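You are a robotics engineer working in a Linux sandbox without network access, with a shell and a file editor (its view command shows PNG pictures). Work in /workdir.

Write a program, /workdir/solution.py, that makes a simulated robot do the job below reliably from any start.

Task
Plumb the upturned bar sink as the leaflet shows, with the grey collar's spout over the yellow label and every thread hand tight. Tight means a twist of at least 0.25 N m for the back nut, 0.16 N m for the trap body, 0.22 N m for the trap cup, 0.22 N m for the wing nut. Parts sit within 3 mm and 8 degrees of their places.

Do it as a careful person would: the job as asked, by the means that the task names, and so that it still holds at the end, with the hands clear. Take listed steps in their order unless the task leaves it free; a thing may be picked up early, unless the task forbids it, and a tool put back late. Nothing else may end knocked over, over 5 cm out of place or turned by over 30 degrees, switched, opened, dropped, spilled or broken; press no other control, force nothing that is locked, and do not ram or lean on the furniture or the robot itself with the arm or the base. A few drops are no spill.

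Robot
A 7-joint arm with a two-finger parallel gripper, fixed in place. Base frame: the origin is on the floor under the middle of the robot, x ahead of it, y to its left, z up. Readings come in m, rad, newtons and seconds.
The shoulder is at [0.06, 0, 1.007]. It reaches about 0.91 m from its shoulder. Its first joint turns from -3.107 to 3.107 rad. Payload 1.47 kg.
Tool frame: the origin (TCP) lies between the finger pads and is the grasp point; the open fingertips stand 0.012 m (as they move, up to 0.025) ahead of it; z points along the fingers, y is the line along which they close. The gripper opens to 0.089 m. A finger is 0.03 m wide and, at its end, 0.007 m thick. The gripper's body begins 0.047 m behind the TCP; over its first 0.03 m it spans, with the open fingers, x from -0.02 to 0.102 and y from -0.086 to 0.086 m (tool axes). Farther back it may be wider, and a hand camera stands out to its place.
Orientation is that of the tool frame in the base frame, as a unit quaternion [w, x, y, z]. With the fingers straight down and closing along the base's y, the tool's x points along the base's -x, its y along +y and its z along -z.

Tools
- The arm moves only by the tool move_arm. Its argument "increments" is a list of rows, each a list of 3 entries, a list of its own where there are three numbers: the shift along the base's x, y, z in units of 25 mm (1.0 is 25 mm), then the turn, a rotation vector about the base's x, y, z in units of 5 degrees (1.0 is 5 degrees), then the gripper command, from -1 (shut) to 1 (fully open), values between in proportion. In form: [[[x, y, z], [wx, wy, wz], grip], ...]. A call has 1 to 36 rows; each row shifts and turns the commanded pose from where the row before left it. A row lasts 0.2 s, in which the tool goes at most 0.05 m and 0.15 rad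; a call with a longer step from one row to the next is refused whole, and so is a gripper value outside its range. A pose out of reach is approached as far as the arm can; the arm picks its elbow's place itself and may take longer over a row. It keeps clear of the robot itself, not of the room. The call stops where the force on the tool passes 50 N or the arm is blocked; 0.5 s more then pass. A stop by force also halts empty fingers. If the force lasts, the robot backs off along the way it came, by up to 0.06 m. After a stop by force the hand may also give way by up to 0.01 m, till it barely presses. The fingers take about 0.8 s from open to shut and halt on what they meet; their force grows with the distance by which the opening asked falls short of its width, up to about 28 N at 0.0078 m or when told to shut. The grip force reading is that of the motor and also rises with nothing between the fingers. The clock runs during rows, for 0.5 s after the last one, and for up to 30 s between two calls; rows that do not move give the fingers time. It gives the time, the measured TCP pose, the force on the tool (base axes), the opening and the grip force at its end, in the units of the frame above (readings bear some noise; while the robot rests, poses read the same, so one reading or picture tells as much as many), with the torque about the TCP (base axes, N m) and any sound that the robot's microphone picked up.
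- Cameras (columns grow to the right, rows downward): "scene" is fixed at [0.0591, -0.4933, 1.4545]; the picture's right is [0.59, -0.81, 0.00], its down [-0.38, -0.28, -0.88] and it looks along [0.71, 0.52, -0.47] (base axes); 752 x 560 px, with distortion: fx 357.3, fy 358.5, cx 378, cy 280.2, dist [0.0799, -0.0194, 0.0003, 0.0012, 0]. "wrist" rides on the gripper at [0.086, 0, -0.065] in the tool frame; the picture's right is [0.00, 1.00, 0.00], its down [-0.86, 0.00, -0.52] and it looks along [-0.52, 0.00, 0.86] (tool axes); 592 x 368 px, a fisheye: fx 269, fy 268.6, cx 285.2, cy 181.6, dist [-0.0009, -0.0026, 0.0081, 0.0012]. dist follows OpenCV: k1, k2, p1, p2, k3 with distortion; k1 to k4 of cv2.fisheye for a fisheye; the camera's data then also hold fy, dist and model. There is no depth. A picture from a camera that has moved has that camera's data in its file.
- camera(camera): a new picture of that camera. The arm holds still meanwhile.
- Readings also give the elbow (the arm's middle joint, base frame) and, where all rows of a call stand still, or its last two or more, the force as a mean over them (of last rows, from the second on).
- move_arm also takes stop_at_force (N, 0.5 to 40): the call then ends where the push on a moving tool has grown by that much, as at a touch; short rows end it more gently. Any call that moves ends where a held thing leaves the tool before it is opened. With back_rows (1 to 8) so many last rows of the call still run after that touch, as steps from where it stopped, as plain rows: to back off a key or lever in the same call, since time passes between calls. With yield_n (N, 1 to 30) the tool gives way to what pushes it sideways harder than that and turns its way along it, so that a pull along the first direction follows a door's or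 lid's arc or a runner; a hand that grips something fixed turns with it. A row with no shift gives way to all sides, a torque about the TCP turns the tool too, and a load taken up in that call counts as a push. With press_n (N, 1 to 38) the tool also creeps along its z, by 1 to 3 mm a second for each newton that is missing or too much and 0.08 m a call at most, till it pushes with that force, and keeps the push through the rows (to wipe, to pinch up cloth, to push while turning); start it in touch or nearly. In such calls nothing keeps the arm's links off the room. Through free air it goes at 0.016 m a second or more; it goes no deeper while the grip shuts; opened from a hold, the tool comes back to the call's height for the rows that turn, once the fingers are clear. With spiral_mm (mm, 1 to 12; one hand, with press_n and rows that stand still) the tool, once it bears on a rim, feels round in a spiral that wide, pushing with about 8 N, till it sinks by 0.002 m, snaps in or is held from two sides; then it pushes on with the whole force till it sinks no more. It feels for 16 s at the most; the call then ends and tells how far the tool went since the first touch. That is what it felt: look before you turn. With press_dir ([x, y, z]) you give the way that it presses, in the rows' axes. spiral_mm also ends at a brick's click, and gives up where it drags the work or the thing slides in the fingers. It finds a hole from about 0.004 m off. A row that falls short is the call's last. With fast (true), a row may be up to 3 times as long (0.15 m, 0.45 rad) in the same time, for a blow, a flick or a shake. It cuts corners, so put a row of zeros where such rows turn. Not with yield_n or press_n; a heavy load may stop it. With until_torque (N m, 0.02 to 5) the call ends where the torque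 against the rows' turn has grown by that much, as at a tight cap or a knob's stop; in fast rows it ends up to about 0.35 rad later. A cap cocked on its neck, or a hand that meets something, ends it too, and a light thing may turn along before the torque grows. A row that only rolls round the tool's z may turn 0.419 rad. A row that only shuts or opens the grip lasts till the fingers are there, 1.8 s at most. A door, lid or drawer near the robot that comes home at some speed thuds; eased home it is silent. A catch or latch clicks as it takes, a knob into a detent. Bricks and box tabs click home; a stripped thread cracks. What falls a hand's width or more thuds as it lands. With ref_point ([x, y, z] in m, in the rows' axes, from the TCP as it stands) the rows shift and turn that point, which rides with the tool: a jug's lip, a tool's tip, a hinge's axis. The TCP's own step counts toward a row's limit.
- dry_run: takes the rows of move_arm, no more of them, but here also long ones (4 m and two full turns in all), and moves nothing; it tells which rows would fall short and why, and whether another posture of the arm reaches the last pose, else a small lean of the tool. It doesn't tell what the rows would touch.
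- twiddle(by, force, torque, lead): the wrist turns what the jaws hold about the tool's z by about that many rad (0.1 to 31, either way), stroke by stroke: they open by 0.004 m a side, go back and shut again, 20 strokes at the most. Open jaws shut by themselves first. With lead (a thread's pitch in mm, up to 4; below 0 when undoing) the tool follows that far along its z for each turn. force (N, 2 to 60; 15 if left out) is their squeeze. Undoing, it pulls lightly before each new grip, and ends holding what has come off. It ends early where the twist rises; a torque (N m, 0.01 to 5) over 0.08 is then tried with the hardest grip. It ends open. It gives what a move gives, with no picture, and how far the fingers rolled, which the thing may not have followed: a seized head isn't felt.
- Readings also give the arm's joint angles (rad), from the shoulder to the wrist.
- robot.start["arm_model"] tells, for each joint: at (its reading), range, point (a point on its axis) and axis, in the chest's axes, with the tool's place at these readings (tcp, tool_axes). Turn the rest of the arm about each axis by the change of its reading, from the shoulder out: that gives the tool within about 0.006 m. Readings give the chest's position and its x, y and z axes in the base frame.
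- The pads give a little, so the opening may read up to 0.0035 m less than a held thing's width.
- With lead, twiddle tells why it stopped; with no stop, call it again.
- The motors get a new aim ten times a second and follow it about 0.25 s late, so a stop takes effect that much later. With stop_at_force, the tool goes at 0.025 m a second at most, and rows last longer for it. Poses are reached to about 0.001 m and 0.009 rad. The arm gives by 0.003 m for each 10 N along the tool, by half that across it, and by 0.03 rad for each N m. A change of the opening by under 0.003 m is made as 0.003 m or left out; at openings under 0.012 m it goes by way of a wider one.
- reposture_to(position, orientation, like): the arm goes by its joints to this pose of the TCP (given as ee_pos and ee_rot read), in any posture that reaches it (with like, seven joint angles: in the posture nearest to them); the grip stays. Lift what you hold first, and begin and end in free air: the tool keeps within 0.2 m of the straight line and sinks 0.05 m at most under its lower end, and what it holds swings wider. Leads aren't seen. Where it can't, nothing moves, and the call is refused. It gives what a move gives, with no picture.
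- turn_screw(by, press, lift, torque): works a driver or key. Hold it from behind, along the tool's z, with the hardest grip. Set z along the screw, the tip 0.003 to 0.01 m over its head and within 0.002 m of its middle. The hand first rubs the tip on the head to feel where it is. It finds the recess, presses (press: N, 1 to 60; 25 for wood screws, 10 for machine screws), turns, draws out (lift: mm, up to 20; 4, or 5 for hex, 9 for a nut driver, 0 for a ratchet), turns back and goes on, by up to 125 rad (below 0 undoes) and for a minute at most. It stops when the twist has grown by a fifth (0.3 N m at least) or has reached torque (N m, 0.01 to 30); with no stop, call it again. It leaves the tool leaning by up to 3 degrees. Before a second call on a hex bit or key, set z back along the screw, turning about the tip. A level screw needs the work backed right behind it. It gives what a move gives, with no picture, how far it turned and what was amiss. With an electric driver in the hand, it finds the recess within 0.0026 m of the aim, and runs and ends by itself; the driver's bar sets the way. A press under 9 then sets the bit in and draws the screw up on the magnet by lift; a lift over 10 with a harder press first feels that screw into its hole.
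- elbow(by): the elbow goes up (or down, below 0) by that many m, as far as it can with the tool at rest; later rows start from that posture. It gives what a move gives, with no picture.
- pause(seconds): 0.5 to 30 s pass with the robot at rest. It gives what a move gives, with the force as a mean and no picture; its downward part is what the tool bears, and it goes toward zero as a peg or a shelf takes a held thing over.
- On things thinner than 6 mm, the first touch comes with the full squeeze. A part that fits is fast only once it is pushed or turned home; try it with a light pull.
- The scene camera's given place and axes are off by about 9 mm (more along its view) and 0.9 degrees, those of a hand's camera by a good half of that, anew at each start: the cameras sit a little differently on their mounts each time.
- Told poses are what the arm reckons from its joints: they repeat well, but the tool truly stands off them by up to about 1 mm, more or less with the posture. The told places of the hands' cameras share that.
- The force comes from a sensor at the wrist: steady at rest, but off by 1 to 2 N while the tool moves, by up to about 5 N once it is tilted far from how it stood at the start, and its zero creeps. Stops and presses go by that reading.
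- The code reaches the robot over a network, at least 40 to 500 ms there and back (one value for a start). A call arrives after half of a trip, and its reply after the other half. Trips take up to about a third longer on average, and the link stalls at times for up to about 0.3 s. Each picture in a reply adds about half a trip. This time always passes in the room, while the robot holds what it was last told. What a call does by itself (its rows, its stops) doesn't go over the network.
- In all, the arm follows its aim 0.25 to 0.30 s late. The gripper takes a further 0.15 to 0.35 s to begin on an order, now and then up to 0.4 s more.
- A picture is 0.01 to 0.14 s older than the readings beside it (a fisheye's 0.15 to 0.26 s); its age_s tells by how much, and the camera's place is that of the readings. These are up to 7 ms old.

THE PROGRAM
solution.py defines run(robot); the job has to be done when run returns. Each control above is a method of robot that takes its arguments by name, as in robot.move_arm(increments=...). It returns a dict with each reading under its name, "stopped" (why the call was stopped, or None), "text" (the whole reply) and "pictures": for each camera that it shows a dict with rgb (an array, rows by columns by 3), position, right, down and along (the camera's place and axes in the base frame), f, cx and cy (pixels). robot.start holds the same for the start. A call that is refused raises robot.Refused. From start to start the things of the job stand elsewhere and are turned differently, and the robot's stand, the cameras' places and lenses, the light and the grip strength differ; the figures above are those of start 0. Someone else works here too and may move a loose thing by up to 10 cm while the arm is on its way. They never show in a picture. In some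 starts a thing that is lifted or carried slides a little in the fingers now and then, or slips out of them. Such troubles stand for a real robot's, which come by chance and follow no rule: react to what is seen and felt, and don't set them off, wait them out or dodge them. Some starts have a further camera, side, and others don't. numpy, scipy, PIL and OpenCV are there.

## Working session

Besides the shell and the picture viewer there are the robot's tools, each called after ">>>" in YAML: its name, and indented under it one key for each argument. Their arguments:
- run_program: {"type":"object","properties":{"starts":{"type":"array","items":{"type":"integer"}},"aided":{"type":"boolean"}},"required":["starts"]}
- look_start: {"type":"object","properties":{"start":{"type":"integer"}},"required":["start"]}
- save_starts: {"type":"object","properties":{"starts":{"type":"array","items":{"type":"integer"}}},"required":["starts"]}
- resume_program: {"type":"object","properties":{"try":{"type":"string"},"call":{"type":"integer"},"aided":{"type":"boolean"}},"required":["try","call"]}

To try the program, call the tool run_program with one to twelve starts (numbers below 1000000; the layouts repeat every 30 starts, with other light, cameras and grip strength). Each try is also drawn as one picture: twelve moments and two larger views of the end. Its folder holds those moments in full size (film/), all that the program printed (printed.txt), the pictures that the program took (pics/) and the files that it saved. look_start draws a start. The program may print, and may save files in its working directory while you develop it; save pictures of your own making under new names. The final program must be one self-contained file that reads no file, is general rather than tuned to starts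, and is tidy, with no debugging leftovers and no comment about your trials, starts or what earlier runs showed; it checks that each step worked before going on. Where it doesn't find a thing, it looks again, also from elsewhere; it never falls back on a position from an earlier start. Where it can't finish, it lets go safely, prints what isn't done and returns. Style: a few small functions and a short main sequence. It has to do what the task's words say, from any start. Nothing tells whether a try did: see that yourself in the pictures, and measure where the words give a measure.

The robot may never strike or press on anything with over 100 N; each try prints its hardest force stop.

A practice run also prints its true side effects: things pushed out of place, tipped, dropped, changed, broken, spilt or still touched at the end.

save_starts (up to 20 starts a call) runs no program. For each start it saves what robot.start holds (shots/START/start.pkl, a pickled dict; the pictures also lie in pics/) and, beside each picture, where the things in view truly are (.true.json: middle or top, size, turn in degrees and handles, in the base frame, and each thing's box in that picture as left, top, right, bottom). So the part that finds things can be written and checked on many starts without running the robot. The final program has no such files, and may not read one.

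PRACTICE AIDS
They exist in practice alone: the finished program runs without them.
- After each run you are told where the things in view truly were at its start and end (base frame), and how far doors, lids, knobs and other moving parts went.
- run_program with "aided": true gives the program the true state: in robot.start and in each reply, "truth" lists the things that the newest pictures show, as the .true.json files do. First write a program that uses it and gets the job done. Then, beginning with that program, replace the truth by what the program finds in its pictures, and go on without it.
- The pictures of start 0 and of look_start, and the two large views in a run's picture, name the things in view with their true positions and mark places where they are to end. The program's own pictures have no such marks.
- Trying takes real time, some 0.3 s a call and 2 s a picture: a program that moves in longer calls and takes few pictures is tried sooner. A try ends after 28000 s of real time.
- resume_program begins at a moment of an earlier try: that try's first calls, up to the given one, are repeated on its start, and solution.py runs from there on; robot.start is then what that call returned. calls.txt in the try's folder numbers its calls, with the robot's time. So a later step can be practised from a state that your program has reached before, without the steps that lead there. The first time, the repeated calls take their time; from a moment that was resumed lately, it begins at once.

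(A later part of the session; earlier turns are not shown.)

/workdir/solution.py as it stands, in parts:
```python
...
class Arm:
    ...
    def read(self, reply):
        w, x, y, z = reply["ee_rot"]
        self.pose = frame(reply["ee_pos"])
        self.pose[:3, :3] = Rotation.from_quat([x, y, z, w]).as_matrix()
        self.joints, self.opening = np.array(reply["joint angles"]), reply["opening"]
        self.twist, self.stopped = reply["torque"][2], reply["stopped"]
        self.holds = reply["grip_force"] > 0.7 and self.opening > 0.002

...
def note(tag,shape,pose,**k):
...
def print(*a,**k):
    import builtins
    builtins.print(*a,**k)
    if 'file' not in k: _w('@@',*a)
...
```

```bash
cd /workdir; for s in 395 399 400 401; do echo == $s; grep -B9 "@@ trap body" runs/067_start$s/log.txt | grep -v "camera$" | grep -E "clamp|took|STOP|way sink low" | cut -c1-190; done; grep -B12 "@@ trap cup: the sink" runs/067_start397/log.txt | cut -c1-190; grep -B6 "@@ back nut" runs/067_start401/log.txt | cut -c1-190
```

```text
== 395
## took trap body  at [ 0.63   -0.1799  0.74  ] yaw 55.9 ERR [ 1.1 -0.1 -0. ] 0.9 tilt 0
## way sink low=[0.85, 0.85, 0.88, 0.95, 0.99, 1.02] j=[-0.3, 0.59, 0.0, 1.65, 0.0, 0.91, -0.02] at [0.4196 0.1296 1.0251] yaw 22.4 ERR [-62.4 -25.4 285.1] 112.4 tilt 0
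655 1164.2 line_up>sight_post>bring rep [0.6298, -0.1798, 0.8458] y-0.29 t0 j-0.02 F[0.4, 0.0, -0.1] T-0.01 o0.0339 g0.1 STOP the held thing left the tool; the commanded pose is now the meas
== 399
## way sink low=[0.84, 0.81, 0.83, 0.85, 0.86, 0.86, 0.87, 0.87] j=[-0.16, 0.23, -0.01, 2.37, 0.0, 0.55, -0.74] at [ 0.5303 -0.217   0.8608] yaw 94.1 ERR [  76.3 -340.4  120.8] 93.1 tilt 0
543 864.2 set_aside>bring rep [0.5305, -0.217, 0.8698] y0.00 t90 j-2.72 F[-0.4, 1.3, 0.7] T-0.2 o0.0347 g0.0 STOP the held thing left the tool; the commanded pose is now the measured one
== 400
## took trap body  at [ 0.4797 -0.0269  0.74  ] yaw 100.3 ERR [0.4 0.2 0. ] -0.7 tilt 0
## way sink low=[0.88, 0.91, 0.95, 0.95, 0.95, 0.95, 0.95, 0.97, 1.0, 1.0, 1.02] j=[-0.16, 0.08, 0.09, 2.41, -0.0, 0.65, 2.77] at [0.5465 0.1257 1.0253] yaw 100.8 ERR [ 12.5 -66.7 285.3] -78
570 1014.6 line_up>sight_post>bring mov [0.4798, -0.0274, 0.8837] y-2.84 t0 j2.76 F[0.5, 2.2, -0.1] T0.01 o0.0347 g0.1 STOP stopped in row 3: the held thing left the tool; the commanded pose
## took trap body  at [ 0.5037 -0.0919  0.768 ] yaw -37.7 ERR [-19.8 -25.5   3. ] 0.3 tilt 90
## way sink low=[0.83, 0.83, 0.81, 0.81, 0.81, 0.82, 0.84, 0.85, 0.85, 0.86] j=[-0.11, 0.38, -0.13, 2.14, 0.09, 0.62, 0.35] at [ 0.5912 -0.1879  0.8607] yaw 1.9 ERR [  57.2 -380.3  120.7] -1
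620 1123.6 set_aside>bring rep [0.5688, -0.1584, 0.826] y-0.01 t49 j-1.13 F[0.3, 2.3, 0.2] T-0.01 o0.0347 g0.0 STOP the held thing left the tool; the commanded pose is now the measured one
621 1124.3 survey>travel mov [0.5686, -0.1581, 0.8268] y-0.01 t49 j-1.13 F[0.4, 2.5, 0.2] T-0.01 o0.0347 g0.1 STOP stopped in row 1: the held thing left the tool; the commanded pose is now t
== 401
633 1040.9 set_aside>bring rep [0.538, -0.1313, 0.8643] y1.13 t90 j-2.56 F[-1.0, -1.4, -0.7] T-0.07 o0.0348 g0.1 STOP the held thing left the tool; the commanded pose is now the measured one
803 1595.2 seek>rake>travel rep [0.5001, -0.1154, 1.0562] y-1.57 t0 j1.32 F[0.3, 1.7, 0.9] T0.02 o0.0723 g0.1 
804 1604.4 seek>rake>travel mov [0.4999, -0.1161, 0.8505] y-1.57 t0 j1.30 F[0.2, 1.6, 0.8] T0.02 o0.0 g17.9 
805 1610.7 seek>rake>feel mov [0.5001, -0.116, 0.7699] y-1.57 t0 j1.30 F[0.2, 1.5, 0.9] T0.03 o0.0 g17.8 
806 1617.7 seek>rake>feel mov [0.5869, -0.1165, 0.7701] y-1.57 t0 j1.34 F[0.2, 1.0, 0.9] T0.02 o0.0 g18.1 
807 1618.9 seek>rake mov [0.5779, -0.1154, 0.7789] y-1.57 t0 j1.34 F[0.2, 1.4, 1.1] T0.02 o0.0 g18.2 
## way sink low=[] j=[-0.2, 0.47, -0.02, 1.99, 0.01, 0.68, 1.34] at [0.4636 0.1647 1.0755] yaw 22.2 ERR [-47.4 -18.9 335.5] 23.2 tilt 0
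808 1621.6 look_again>sight_post>bring>travel mov [0.5777, -0.1156, 1.0843] y-1.57 t0 j1.34 F[0.4, 1.7, 0.3] T0.01 o0.0 g17.7 
809 1622.8 look_again>sight_post>bring>travel mov [0.5796, -0.1165, 1.0859] y-1.57 t0 j1.34 F[0.3, 1.3, 0.8] T0.03 o0.0 g18.5 
810 1625.4 look_again>sight_post>bring>travel rep [0.4638, 0.165, 1.0859] y0.39 t0 j-0.01 F[0.4, 1.5, 1.3] T0.02 o0.0 g18.3 
811 1626.7 look_again>sight_post>bring>travel mov [0.464, 0.1648, 1.0752] y0.39 t0 j-0.00 F[0.2, 1.6, 0.9] T0.02 o0.0 g18.0 
812 look_again>sight_post camera
## track sink share=0.22 at [0.5093 0.1833 0.74  ] yaw -1.5 ERR [-1.7 -0.3  0. ] -0.5 tilt 0
@@ trap cup: the sink is not where it was seen
482 781.3 pick_up>pick_up>settle mov [0.7238, 0.3547, 0.7864] y0.49 t10 j0.01 F[-0.7, -1.1, -0.4] T0.0 o0.0712 g0.0 
483 782.4 pick_up>pick_up>settle mov [0.7243, 0.3534, 0.7863] y0.49 t10 j0.01 F[-0.5, -1.1, -0.1] T0.0 o0.0712 g0.2 
484 783.5 pick_up>pick_up>settle mov [0.7238, 0.3548, 0.7866] y0.49 t10 j0.01 F[-0.4, -1.1, -0.4] T0.0 o0.0712 g0.0 
485 786.0 pick_up>pick_up>feel mov [0.724, 0.3542, 0.7615] y0.49 t10 j0.01 F[-0.4, -1.1, -0.4] T0.01 o0.0712 g0.1 
486 786.8 pick_up>pick_up mov [0.7241, 0.3545, 0.7645] y0.49 t10 j0.01 F[-0.3, -1.0, -0.5] T0.0 o0.0712 g0.0 
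487 788.5 pick_up>pick_up>grip mov [0.7242, 0.3545, 0.7648] y0.49 t10 j0.01 F[-0.5, -1.3, -0.2] T0.0 o0.0452 g0.1 
@@ back nut: the fingers did not close on it
```

```bash
cd /workdir; sed -n '/^477 /,/^500 /p' runs/067_start401/log.txt | grep -E "^##|^48[01]" | cut -c1-200; grep "back nut" runs/067_start401/log.txt | grep -E "survey|locate" | cut -c1-200; echo; grep -E "^(##|@@).*trap cup" runs/067_start397/log.txt | grep -v stroke| cut -c1-230
```

```text
## locate back nut score=0.58 share=0.81 slant=0.0 form=0 all=[[0.58, 0.81]] at [0.7272 0.3559 0.74  ] yaw 0.0 ERR [-0.8 -0.1  0. ] -176.0 tilt 0
480 779.2 pick_up>pick_up mov [0.7236, 0.3549, 0.7862] y0.49 t10 j0.01 F[-0.3, -1.4, -0.7] T0.02 o0.0712 g0.0 
481 780.2 pick_up>pick_up>settle mov [0.7247, 0.3544, 0.7874] y0.49 t10 j0.01 F[-0.5, -1.2, -0.5] T0.0 o0.0712 g0.0 
## survey back nut score=0.55 form=0 at [0.726 0.355 0.74 ] yaw 0.0 ERR [-2. -1.  0.] -176.0 tilt 0
## survey back nut score=0.91 form=0 at [0.726 0.355 0.74 ] yaw 0.0 ERR [-2. -1.  0.] -176.0 tilt 0
## locate back nut score=0.58 share=0.81 slant=0.0 form=0 all=[[0.58, 0.81]] at [0.7272 0.3559 0.74  ] yaw 0.0 ERR [-0.8 -0.1  0. ] -176.0 tilt 0
## survey back nut score=0.54 form=0 at [0.693 0.295 0.74 ] yaw 0.0 ERR [-2.  0.  0.] -176.0 tilt 0
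## locate back nut score=0.49 share=0.83 slant=0.0 form=0 all=[[0.49, 0.83]] at [0.6942 0.2946 0.74  ] yaw 0.0 ERR [-0.8 -0.4  0. ] -176.0 tilt 0
## locate back nut score=0.48 share=0.85 slant=0.0 form=0 all=[[0.48, 0.85]] at [0.6944 0.2943 0.74  ] yaw 0.0 ERR [-0.6 -0.7  0. ] -176.0 tilt 0

## survey trap cup score=0.64 form=0 at [ 0.585 -0.245  0.74 ] yaw 0.0 ERR [-1.  -0.   0.5] -27.0 tilt 0
## locate trap cup score=0.55 share=0.91 slant=0.0 form=0 all=[[0.55, 0.91], [0.55, 0.34], [0.4, 0.23]] at [ 0.5851 -0.2451  0.74  ] yaw 0.0 ERR [-0.9 -0.1  0.5] -27.0 tilt 0
## took trap cup  at [ 0.5849 -0.2455  0.74  ] yaw -25.0 ERR [-0.1 -0.5 -0.5] -52.0 tilt 0
@@ trap cup: a move was stopped (the held thing left the tool; the commanded pose is now the measured one)
## survey trap cup score=0.56 form=1 at [ 0.558  -0.116   0.7685] yaw -22.0 ERR [-4.  4. 29.] -77.0 tilt 0
## locate trap cup score=0.03 share=0.14 slant=0.0 form=2 all=[[0.0, 0.11], [0.0, 0.12], [0.03, 0.14]] at [ 0.5833 -0.1714  0.74  ] yaw 0.0 ERR [23.3 11.6  0.5] -55.0 tilt 0
## survey trap cup score=0.34 form=1 at [ 0.558  -0.116   0.7685] yaw -22.0 ERR [-2. 67. 29.] -77.0 tilt 0
## locate trap cup score=0.03 share=0.1 slant=0.0 form=2 all=[[0.0, 0.12], [0.0, 0.09], [0.03, 0.1]] at [ 0.5838 -0.1705  0.74  ] yaw 0.0 ERR [23.8 12.5  0.5] -55.0 tilt 0
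## rake trap cup  at [ 0.558  -0.116   0.7685] yaw 0.0 ERR [-2. 67. 29.] -55.0 tilt 0
@@ trap cup: the sink is not where it was seen
## survey trap cup score=0.6 form=1 at [ 0.558  -0.182   0.7685] yaw -90.7 ERR [-2.  1. 29.] -145.7 tilt 0
## locate trap cup score=0.56 share=0.86 slant=0.0 form=0 all=[[0.56, 0.86], [0.53, 0.44], [0.37, 0.27]] at [ 0.5596 -0.1841  0.74  ] yaw 0.0 ERR [-0.4 -1.1  0.5] -55.0 tilt 0
## locate trap cup score=0.55 share=0.78 slant=0.0 form=0 all=[[0.55, 0.78], [0.56, 0.31], [0.42, 0.18]] at [ 0.5597 -0.184   0.74  ] yaw 0.0 ERR [-0.3 -1.   0.5] -55.0 tilt 0
## locate trap cup score=0.55 share=0.81 slant=0.0 form=0 all=[[0.55, 0.81], [0.53, 0.3], [0.4, 0.21]] at [ 0.5595 -0.184   0.74  ] yaw 0.0 ERR [-0.5 -1.   0.5] -55.0 tilt 0
## took trap cup  at [ 0.5595 -0.184   0.74  ] yaw -20.2 ERR [-0.5 -0.  -0.5] -75.2 tilt 0
## hold trap cup  at [0.5109 0.1332 1.0264] yaw 90.5 ERR [-0.1 -0.8 -0.1] -75.5 tilt 0
## plan trap cup share=0.57 shift=[0.7, -0.36, -0.0] at [0.5105 0.1339 1.0264] yaw 90.5 ERR [-0.5 -0.1 -0.1] -75.5 tilt 0
## fitted trap cup  bar sink [0.546, 0.183, 0.818] -1.0 0 | trap cup [0.511, 0.184, 0.973] 149.0 0 t=1869.0 n=923
```

```bash
cd /workdir; cp -r src /tmp/src_067; cat src/2_sight.py; cat > dev/final.py <<'E'
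import glob,re,ast,collections
s=''.join(open(f).read() for f in sorted(glob.glob('/workdir/src/[0-9]_*.py')))
s=''.join(l for l in s.splitlines(True) if not re.match(r'\s*note\(',l))
assert 'note(' not in s
open('/workdir/solution.py','w').write(s)
t=ast.parse(s)
loads=collections.Counter([n.id for n in ast.walk(t) if isinstance(n,ast.Name) and isinstance(n.ctx,ast.Load)]+[n.attr for n in ast.walk(t) if isinstance(n,ast.Attribute) and isinstance(n.ctx,ast.Load)])
for n in ast.walk(t):
    if isinstance(n,ast.FunctionDef):
        if not loads[n.name] and n.name not in('run','__init__'): print('unused function',n.name)
        st={x.id for x in ast.walk(n) if isinstance(x,ast.Name) and isinstance(x.ctx,ast.Store)}|{a.arg for a in n.args.args}
        ld={x.id for x in ast.walk(n) if isinstance(x,ast.Name) and isinstance(x.ctx,ast.Load)}
        if st-ld-{'_'}: print('unused in',n.name,st-ld-{'_'})
        if n.end_lineno-n.lineno>24: print('long',n.name,n.end_lineno-n.lineno)
    if isinstance(n,ast.Attribute) and isinstance(n.ctx,ast.Store) and not loads[n.attr]: print('unused attr',n.attr)
    if isinstance(n,ast.Name) and isinstance(n.ctx,ast.Store) and not loads[n.id] and n.id!='_': print('unused name',n.id)
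    if isinstance(n,(ast.Import,ast.ImportFrom)):
        for a in n.names:
            if not loads[a.asname or a.name]: print('unused import',a.name)
for i,l in enumerate(s.splitlines()):
    if len(l)>130: print(i+1,len(l),l)
print(len(s.splitlines()),'lines')
E
python3 dev/final.py
```

```text
# ---------------------------------------------------------------- sight

PLAN, SPACE, SLANT, YAW, MOUNT = [0, 1], [0, 1, 2], [3, 4], [5], [6, 7, 8, 9, 10, 11]      # what a fit may change


class View:
    """A wrist picture that can be read at any point of the room."""

    def __init__(self, picture, mount):
        self.picture, self.mount = picture, mount
        self.told = frame(picture["position"])
        self.told[:3, :3] = Rotation.from_matrix(np.transpose([picture[k] for k in ("right", "down", "along")])).as_matrix()
        self.rgb = cv2.GaussianBlur(np.asarray(picture["rgb"], np.float32), (0, 0), 0.6)
        red, green, blue = np.log(self.rgb + 4).transpose(2, 0, 1)
        self.tones = np.dstack([(red + green + blue) / 3, red - blue, green - (red + blue) / 2])
        self.tones[self.fingers()] = np.nan

    @property
    def pose(self):
        return self.told @ nudge(self.mount)

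    def fingers(self):
        """The broad dark patches that reach from the picture's lower edge up to the fingertips."""
        grey = self.rgb.mean(2)
        dark = cv2.morphologyEx(np.uint8(grey < 0.45 * np.median(grey)), cv2.MORPH_OPEN, np.ones((9, 9), np.uint8))
        dark[:int(self.picture["cy"]) + 20] = 0
        patches = cv2.connectedComponents(dark)[1]
        return cv2.dilate(np.uint8(np.isin(patches, patches[-12:]) & (patches > 0)), np.ones((5, 5), np.uint8)) > 0

    def sample(self, image, points):
        seen, lens = carry(inv(self.pose), points), self.picture
        radius = np.hypot(seen[..., 0], seen[..., 1]) + 1e-9
        angle = np.arctan2(radius, seen[..., 2])
        scale = angle * np.polyval([*lens["dist"][::-1], 1.0], angle ** 2) / radius
        columns = np.float32(lens["f"] * scale * seen[..., 0] + lens["cx"])
        rows = np.float32(lens["fy"] * scale * seen[..., 1] + lens["cy"])
        return cv2.remap(image, columns, rows, cv2.INTER_LINEAR, borderValue=(np.nan,) * 3)

    def facing(self, outline):
        """Which points of an outline are turned to the lens and not hidden behind one of its rods."""
        rays, rods = self.rays(outline)[0], outline[outline[:, 9] > 0][::2]
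        middles = rods[:, :3] - self.pose[:3, 3]
        depth = np.sum(middles * rods[:, 3:6], axis=1) / (rays @ rods[:, 3:6].T + 1e-12)
        hidden = (abs(depth - 0.49) < 0.49) & (norm(depth[..., None] * rays[:, None] - middles, axis=-1) < 0.9 * rods[:, 9])
        return ((np.sum(outline[:, 6:9] * unit(rays), axis=1) < -0.1) | (outline[:, 9] > 0)) & ~hidden.any(1)

    def rays(self, outline):
        """The ray from the lens to each point of an outline, and the direction across the edge there."""
        rays = outline[:, :3] - self.pose[:3, 3]
        across = unit(np.cross(outline[:, 3:6], rays))
        return rays + across * outline[:, 9:], across

    def contrast(self, outline, shifts, pixels=0.8):
        """How much the colour changes within some pixels across each point of an outline, for each of some shifts."""
        rays, across = self.rays(outline)
        points = self.pose[:3, 3] + rays[:, None] + shifts
        step = pixels * (across * norm(rays, axis=1, keepdims=True) / self.picture["f"])[:, None]
        return np.nan_to_num(norm(self.sample(self.rgb, points + step) - self.sample(self.rgb, points - step), axis=-1))

    def edges(self, outline, reach):
        """The sharpest edge near each point: the plane through it and the lens, and whether there is one."""
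        rays, across = self.rays(outline)
        shifts = across[:, None] * np.linspace(-reach, reach, 41)[:, None]
        contrast = self.contrast(outline, shifts)
        best = contrast.argmax(1)
        planes = unit(np.cross(outline[:, 3:6], rays + shifts[np.arange(len(best)), best])) @ self.pose[:3, :3]
        return planes, (best > 0) & (best < 40) & (contrast.max(1) > 8) & self.facing(outline)


def refine(views, outline, pose, free, reaches):
    """Pull an outline onto the edges in some views. Free are entries of the pose's change (0 to 5) and of the
    camera's mount (6 to 11). Gives the pose and the share of the outline that lies on an edge."""
    mount = views[0].mount
    for reach in reaches:
        found = [view.edges(placed(outline, pose), reach) for view in views]

        def misses(values):
            change = np.zeros(12)
            change[free] = values
            points = carry(pose @ nudge(change[:6]), outline[:, :3])
            pixels = []
            for view, (planes, ok) in zip(views, found):
                seen = carry(inv(view.pose @ nudge(change[6:])), points)
                pixels.append((view.picture["f"] * (np.sum(planes * seen, 1) + outline[:, 9]) / norm(seen, axis=1))[ok])
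            return np.concatenate([*pixels, 30 * values])

        best = least_squares(misses, np.zeros(len(free)), loss="cauchy", f_scale=max(0.4, 200 * reach), x_scale=0.001)
        change = np.zeros(12)
        change[free] = best.x
        pose = pose @ nudge(change[:6])
        mount += change[6:]
    in_sight = sum(np.sum(view.facing(placed(outline, pose))) for view in views)
    return pose, np.sum(abs(best.fun[:-len(free)]) < 0.8) / max(in_sight, 1)


def sweep(view, outline, pose, reach, turns, cell=0.001, pixels=0.8):
    """Of the poses within reach and turned by one of some turns, the one that lays an outline on the most contrast."""
    shifts = grid((0, 0), reach, cell).reshape(-1, 3)
    best = (-1, pose)
    for turn in turns:
        turned = pose @ frame((), turn)
        seen = placed(outline, turned)
        facing = view.facing(seen)
        if facing.any():
            support = np.sqrt(np.minimum(view.contrast(seen[facing], shifts, pixels), 60)).mean(0)
            best = max(best, (support.max(), frame(shifts[support.argmax()]) @ turned), key=lambda option: option[0])
    return best[1]


def trace(view, outline, pose, reach, turns=(0,)):
    """Find an outline within reach of where it should be, and turned by about one of some turns."""
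    return refine([view], outline, sweep(view, outline, pose, reach, turns), PLAN + YAW * (len(turns) > 1), (0.0013, 0.001, 0.001))


def table_tone(views):
    """The colour of the table: the bluest large surface in front of the robot."""
    points = grid((0.6, 0.15), 0.3, 0.005, TABLE)
    tones = np.vstack([view.sample(view.tones, points).reshape(-1, 3) for view in views])
    tones = tones[np.isfinite(tones[:, 0])]
    return np.median(tones[tones[:, 1] < np.percentile(tones[:, 1], 40)], axis=0)


def likeness(views, white_point, colour, points):
    """How much points look like a colour, 0 to 1, with most trust in the views from straight above."""
    middle, spread = COLOURS[colour]
    total, weights = 0.0, 0.02
    for view in views:
        like = np.exp(-np.sum(((view.sample(view.tones, points) - white_point - middle) / spread) ** 2, axis=-1) ** 2)
        weight = np.isfinite(like) * unit(view.pose[:3, 3] - points)[..., 2] ** 4
        total, weights = total + weight * np.nan_to_num(like), weights + weight
    return total / weights


def novelty(before, after, points):
    """How much points have changed between two sets of views from the same poses, exposure aside, 0 to 1."""
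    total, weights = np.zeros(points.shape[:-1]), 0.2
    for old, new in zip(before, after):
        gain = np.median((new.rgb[::4, ::4] + 4) / (old.rgb[::4, ::4] + 4), axis=(0, 1))
        then = np.minimum(gain * (old.sample(old.rgb, points) + 4), 255 * np.minimum(gain, 1))
        now = np.minimum(new.sample(new.rgb, points) + 4, 255 * np.minimum(gain, 1))
        change = norm(np.log(now / then), axis=-1)
        total, weights = total + np.nan_to_num(1 - np.exp(-(change / 0.17) ** 2)), weights + np.isfinite(change)
    return total / weights


def matches(cue, shape, points, yaws, surround=1.0):
    """For each yaw and each point of a grid: how much of a cue lies within the shape, less a share of what lies round it."""
    cell = points[0, 1, 0] - points[0, 0, 0]
    band = max(0.007, 3 * cell)
    seen = np.mean([cue(points + (0, 0, z)) for z in shape.levels], axis=0)
    near = grid((0, 0), shape.radius + band, cell)
    scores = []
    for yaw in yaws:
        gap = outside(shape.boxes, carry(frame((), -yaw), near))
        if shape.bore:
            gap = np.maximum(gap, shape.bore - norm(near, axis=-1))
        face = np.clip(0.5 - gap / cell, 0, 1)
        rim = np.clip(0.5 - (gap - band) / cell, 0, 1) - face
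        scores.append(cv2.filter2D(seen, -1, face / face.sum() - surround * rim / rim.sum(), borderType=cv2.BORDER_CONSTANT))
    return np.array(scores)


def best_match(scores, points, yaws):
    yaw, *cell = np.unravel_index(scores.argmax(), scores.shape)
    return scores.max(), frame(points[tuple(cell)], yaws[yaw])


def trace_askew(view, form, pose):
    """Find the outline of a flat part that leans on something, whichever way, and does not reach into the table."""
    starts = [pose @ frame((), way) @ leaning(0.4, 0, 0, -way) for way in np.arange(0, 6.2, np.pi / 4)]
    fits = [refine([view], form.outline, sweep(view, form.outline, start, 0.014, [0], 0.002, 2.5), SPACE + SLANT,
                   (0.004, 0.003, 0.002, 0.0013, 0.001)) for start in starts]
    fits = [fit for fit in fits if fit[0][2, 3] - form.width / 2 * np.sin(slant_of(fit[0])) > TABLE - 0.005]
    return max(fits, key=lambda fit: fit[1], default=(pose, 0))


def recognise(view, match, form, place, ground):
    """Fit a form near a place, by its match with a cue and then by its edges. Gives how well each fits, and the pose."""
    points, yaws = grid(place, 0.04 + form.radius, 0.002, ground + form.origin), form.yaws(0.1)
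    near = norm(points[..., :2] - place, axis=-1) < 0.025
    score, pose = best_match(match(points, yaws) * near, points, yaws)
    if form.height > 0.025 or form.becomes or ground in (FLANGE, BOWL_TOP):
        pose = sweep(view, form.outline, pose, 0.024 if form.colour in PALE else 0.012, yaws, 0.002, 2.5)
    level, share = trace(view, form.outline, pose, 0.007, np.arange(-0.15, 0.16, 0.03) if form.period else [0])
    if share < 0.55 and form.height < 0.02 and not form.becomes:
        askew, fit = trace_askew(view, form, raised(pose, 0.008 * (ground < RAILS)))
        if fit > share + 0.15:
            return score, fit, askew
    return score, share, level
unused in refine {'mount'}
long holds 28
126 132     return np.vstack([circle(radius, height), circle(bore, height - 0.0004), circle(radius, 0.0003, OUT), circle(bore, 0.0005, IN)])
293 136     return fallen(WING_NUT, WHOLE_WING_NUT, leaning(lean, x, z, np.pi / 2), [(-0.0045, 0, 0.007, 0.009, 0), (0.003, 0, 0.006, 0.02, 0)],
323 134                        period=np.pi, origin=0.022, tips=-0.012, spare_grips=((-0.018, 0, 0.044),), laid=leaning(0.85, -0.014, -0.012))
463 131     return refine([view], outline, sweep(view, outline, pose, reach, turns), PLAN + YAW * (len(turns) > 1), (0.0013, 0.001, 0.001))
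911 132         options = [(*recognise(view, self.matcher([view], form, on_sink), form, pose[:2, 3], ground), form) for form in FORMS[part]]
954 134         worth = np.minimum(room, 0.1) + 0.4 * np.minimum(self.inland(points), 0.2) - 0.2 * norm(points - self.arm.pose[:3, 3], axis=1)
988 141         points = [(x + ahead * (half_x + rounding), y + aside * (half_y + rounding), z) for x, y, half_x, half_y, rounding in self.part.boxes
1037 145     for (yaw, skew), tilt, roll, side in product(directions(bench, part, turn, sunk or drawn, on_rails), {part.tilt, *TILTS}, rolls, part.sides):
1235 144     for way, side, (tilt, aside) in product(np.arange(0, 6.2, 0.3), (-1, 1), ((0, 0), (0, 0.012), (0.38, 0.012), (0.38, 0.022), (0.68, 0.022))):
1245 136         if all(arm.reaches(tool) and bench.clearance(arm.balls(tool, 0), (), ground) > 0 for tool in (start, end, raised(start, 0.08))):
1306 144     return sorted(bench.arm.bearing(sink[:3, 3]) + np.array([0, 0.6, -0.6, 1.2, -1.2, 1.8, -1.8]), key=lambda yaw: -way @ frame((), yaw)[:3, 0])
1455 131         pose, share = trace(bench.look(), part.outline, frame(bench.post(step, step.seat), yaw), 0.003, np.arange(-0.5, 0.5, 0.03))
1656 lines
```

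```bash
cd /workdir; for d in runs/067_*; do echo $d $(grep "## plan trap body" $d/log.txt | tail -1 | sed 's/.*yaw/yaw/') $(grep "## stroke trap body" $d/log.txt | tail -1 | cut -c20-) $(grep "## fitted trap body" $d/log.txt | sed 's/\[[^]]*\]//g' | cut -c20-70) $(grep "## stroke trap cup" $d/log.txt | tail -1 | cut -c19-); done; cat start0/pics/000_scene.json | head -c 600
```

```text
runs/067_start390 yaw -90.1 ERR [-0.5 0.7 0.3] -0.1 tilt 0 turned=18.68 twist=0.27 bar sink 85.0 0 | trap body 98.0 0 t=1159.2 n=6 turned=19.06 twist=0.32
runs/067_start391 yaw 94.8 ERR [ 1.8 0.3 -0.9] -2.2 tilt 3 turned=18.72 twist=0.27 bar sink -89.0 0 | trap body -76.0 0 t=1282.7 n turned=19.37 twist=0.43
runs/067_start392 yaw -88.5 ERR [-0.7 0.4 0. ] 0.5 tilt 0 turned=18.73 twist=0.28 bar sink 87.0 0 | trap body 98.0 0 t=1053.7 n=6 turned=19.05 twist=0.53
runs/067_start393 yaw 94.3 ERR [0.4 0.2 0.4] -0.7 tilt 0 turned=18.74 twist=0.28 bar sink -90.0 0 | trap body -79.0 0 t=1307.0 n turned=19.05 twist=0.44
runs/067_start394 yaw 96.1 ERR [0.1 0.5 0.3] -0.9 tilt 0 turned=18.7 twist=0.26 bar sink -88.0 0 | trap body -74.0 0 t=1168.5 n turned=19.09 twist=0.47
runs/067_start395 yaw 94.8 ERR [ 0.5 -0.6 0.3] 0.8 tilt 0 turned=18.68 twist=0.26 bar sink -90.0 0 | trap body -77.0 0 t=1401.9 n turned=19.08 twist=0.42
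runs/067_start396 yaw -80.8 ERR [-0.2 1.1 0.4] 0.2 tilt 0 turned=18.74 twist=0.27 bar sink 94.0 0 | trap body 106.0 0 t=1194.0 n= turned=19.09 twist=0.45
runs/067_start397 yaw -177.2 ERR [0.4 0.6 0.1] 0.8 tilt 0 turned=18.75 twist=0.26 bar sink -1.0 0 | trap body 11.0 0 t=1299.7 n=6 turned=19.14 twist=0.77
runs/067_start398 yaw 17.2 ERR [ 0.6 -0.7 -0.7] 0.2 tilt 0 turned=18.77 twist=0.26 bar sink -167.0 0 | trap body -155.0 0 t=1075.4 turned=19.07 twist=0.43
runs/067_start399 yaw -174.5 ERR [ 0.5 0.7 -0.4] -0.5 tilt 0 turned=18.72 twist=0.27 bar sink 1.0 0 | trap body 13.0 0 t=1116.5 n=68 turned=19.06 twist=0.53
runs/067_start400 yaw 3.4 ERR [ 0.3 0.1 -0.6] -0.6 tilt 0 turned=18.66 twist=0.27 bar sink 179.0 0 | trap body -169.0 0 t=1402.1 turned=19.05 twist=0.45
runs/067_start401 yaw 97.1 ERR [-0.7 -0.3 -0. ] 0.1 tilt 0 turned=18.67 twist=0.27 bar sink -87.0 0 | trap body -74.0 0 t=1364.2 n turned=19.1 twist=0.44
{"position": [0.0591, -0.4933, 1.4545], "right": [0.5872, -0.8094, 0.0], "down": [-0.3803, -0.2759, -0.8827], "along": [0.7145, 0.5184, -0.4699], "f": 357.3, "cx": 378.0, "cy": 280.2, "fy": 358.5, "dist": [0.0799, -0.0194, 0.0003, 0.0012, 0], "model": "radial", "age_s": 0.02}
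```

View /workdir/runs/067_start391/film.png

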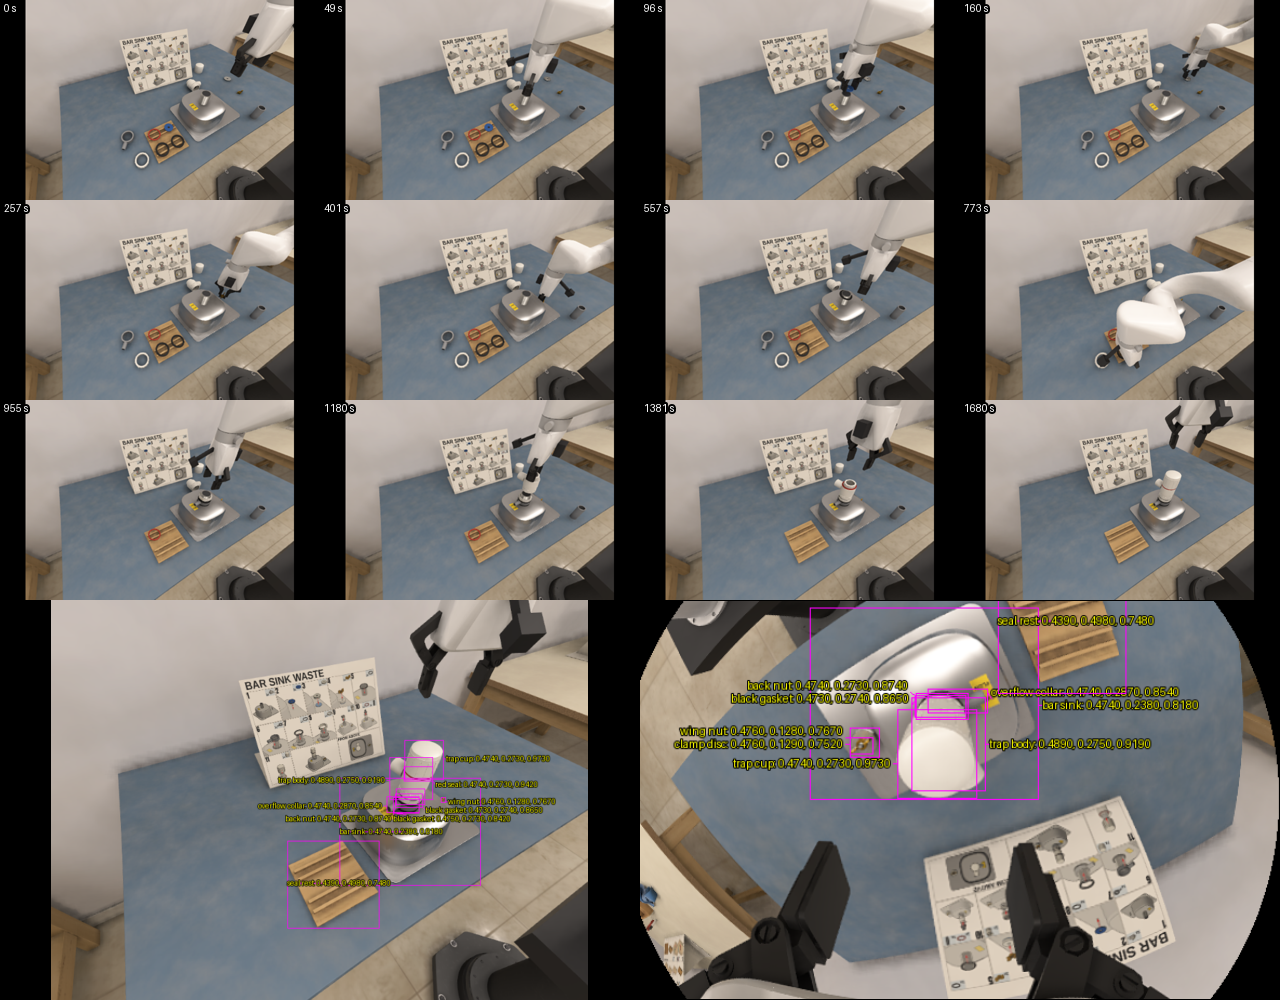

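```bash
cd /workdir; for s in 397 392; do grep -B12 "## stroke trap cup" runs/067_start$s/log.txt | tail -13 | sed 's/tighten>round_strokes>//' | cut -c1-150; done; grep -h "## stroke trap cup" runs/06[047]_*/log.txt runs/05*/log.txt | sed 's/.*twist=//' | awk '$1>0.3' | sort -n | tr '\n' ' '
```

```text
910 1849.6 grip mov [0.5113, 0.1835, 1.0014] y-3.00 t0 j-2.90 F[0.5, 1.2, 1.9] T0.06 o0.0576 g22.1 
911 1851.6 stroke>roll mov [0.5112, 0.1833, 1.0013] y3.01 t0 j-2.62 F[0.3, 1.3, 1.1] T-0.05 o0.0576 g22.1 STOP stopped in row 6: the torque grew by th
912 1853.2 stroke>roll mov [0.5112, 0.1833, 1.0014] y2.99 t0 j-2.60 F[0.0, 1.2, 1.3] T0.13 o0.0573 g21.5 
913 1854.8 stroke>roll mov [0.5112, 0.1833, 1.0014] y2.96 t0 j-2.57 F[0.4, 1.2, 0.9] T0.25 o0.0573 g21.9 
914 1856.3 stroke>roll mov [0.5112, 0.1833, 1.0014] y2.93 t0 j-2.54 F[0.3, 1.3, 1.0] T0.27 o0.0573 g21.9 
915 1857.8 stroke>roll mov [0.5112, 0.1833, 1.0014] y2.90 t0 j-2.52 F[0.5, 1.3, 1.0] T0.29 o0.0573 g22.1 
916 1859.3 stroke>roll mov [0.5112, 0.1833, 1.0014] y2.87 t0 j-2.48 F[0.5, 1.3, 0.9] T0.31 o0.0573 g21.6 
917 1860.9 stroke>roll mov [0.5112, 0.1833, 1.0014] y2.84 t0 j-2.45 F[0.3, 1.1, 1.1] T0.32 o0.0573 g21.8 
918 1862.5 stroke>roll mov [0.5112, 0.1833, 1.0014] y2.81 t0 j-2.42 F[0.3, 1.2, 1.1] T0.32 o0.0573 g21.9 
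919 1864.0 stroke>roll mov [0.5112, 0.1833, 1.0014] y2.78 t0 j-2.40 F[0.4, 1.3, 0.9] T0.34 o0.0573 g21.7 
920 1865.5 stroke>roll mov [0.5111, 0.1833, 1.0014] y2.75 t0 j-2.36 F[0.3, 1.3, 0.9] T0.33 o0.0573 g21.8 
921 1867.1 stroke>roll mov [0.5111, 0.1833, 1.0014] y2.74 t0 j-2.35 F[0.5, 0.6, 0.8] T0.81 o0.0573 g22.0 
## stroke trap cup turned=19.14 twist=0.77
769 1341.0 tighten>round_strokes mov [0.4997, 0.0545, 1.0024] y3.02 t0 j-2.88 F[0.1, -0.7, 0.4] T0.0 o0.0701 g0.2 
770 1341.9 tighten>round_strokes mov [0.4997, 0.0545, 1.0024] y3.02 t0 j-2.88 F[0.1, -0.5, 0.2] T0.0 o0.0701 g0.0 
771 1343.0 settle mov [0.4998, 0.0545, 1.0011] y3.02 t0 j-2.88 F[0.5, -0.5, 0.3] T0.01 o0.0701 g0.1 
772 1345.1 grip mov [0.4998, 0.0543, 1.0013] y3.02 t0 j-2.88 F[0.1, -0.3, 0.5] T0.01 o0.0577 g28.1 
773 1347.5 stroke>roll mov [0.4997, 0.0541, 1.0011] y2.68 t0 j-2.53 F[0.5, -0.2, -0.4] T-0.11 o0.0577 g27.7 STOP stopped in row 7: the torque grew by 
774 1348.8 stroke>roll mov [0.4997, 0.0541, 1.0011] y2.66 t0 j-2.51 F[0.4, -0.6, 0.0] T0.15 o0.0577 g27.9 
775 1350.1 stroke>roll mov [0.4997, 0.0541, 1.0011] y2.63 t0 j-2.48 F[0.3, -0.5, 0.0] T0.26 o0.0577 g28.2 
776 1351.4 stroke>roll mov [0.4997, 0.0541, 1.0011] y2.60 t0 j-2.45 F[0.3, -0.6, -0.1] T0.28 o0.0577 g28.1 
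777 1352.7 stroke>roll mov [0.4997, 0.0541, 1.0011] y2.57 t0 j-2.42 F[0.3, -0.3, 0.2] T0.28 o0.0577 g27.3 
778 1354.0 stroke>roll mov [0.4997, 0.0541, 1.0011] y2.54 t0 j-2.40 F[0.6, -0.5, 0.3] T0.27 o0.0577 g28.1 
779 1355.3 stroke>roll mov [0.4997, 0.0541, 1.0011] y2.51 t0 j-2.37 F[0.3, -0.6, 0.3] T0.32 o0.0577 g28.1 
780 1356.6 stroke>roll mov [0.4996, 0.0541, 1.0011] y2.49 t0 j-2.35 F[0.7, -0.7, 0.1] T0.54 o0.0577 g27.5 
## stroke trap cup turned=19.05 twist=0.53
0.32 0.32 0.32 0.32 0.32 0.33 0.33 0.34 0.35 0.36 0.37 0.37 0.37 0.37 0.38 0.38 0.38 0.39 0.39 0.4 0.41 0.41 0.42 0.42 0.43 0.43 0.43 0.43 0.44 0.44 0.45 0.45 0.45 0.45 0.45 0.46 0.46 0.46 0.47 0.47 0.47 0.47 0.48 0.48 0.48 0.49 0.49 0.49 0.49 0.49 0.5 0.5 0.51 0.52 0.52 0.53 0.53 0.53 0.54 0.54 0.57 0.57 0.73 0.77 
```

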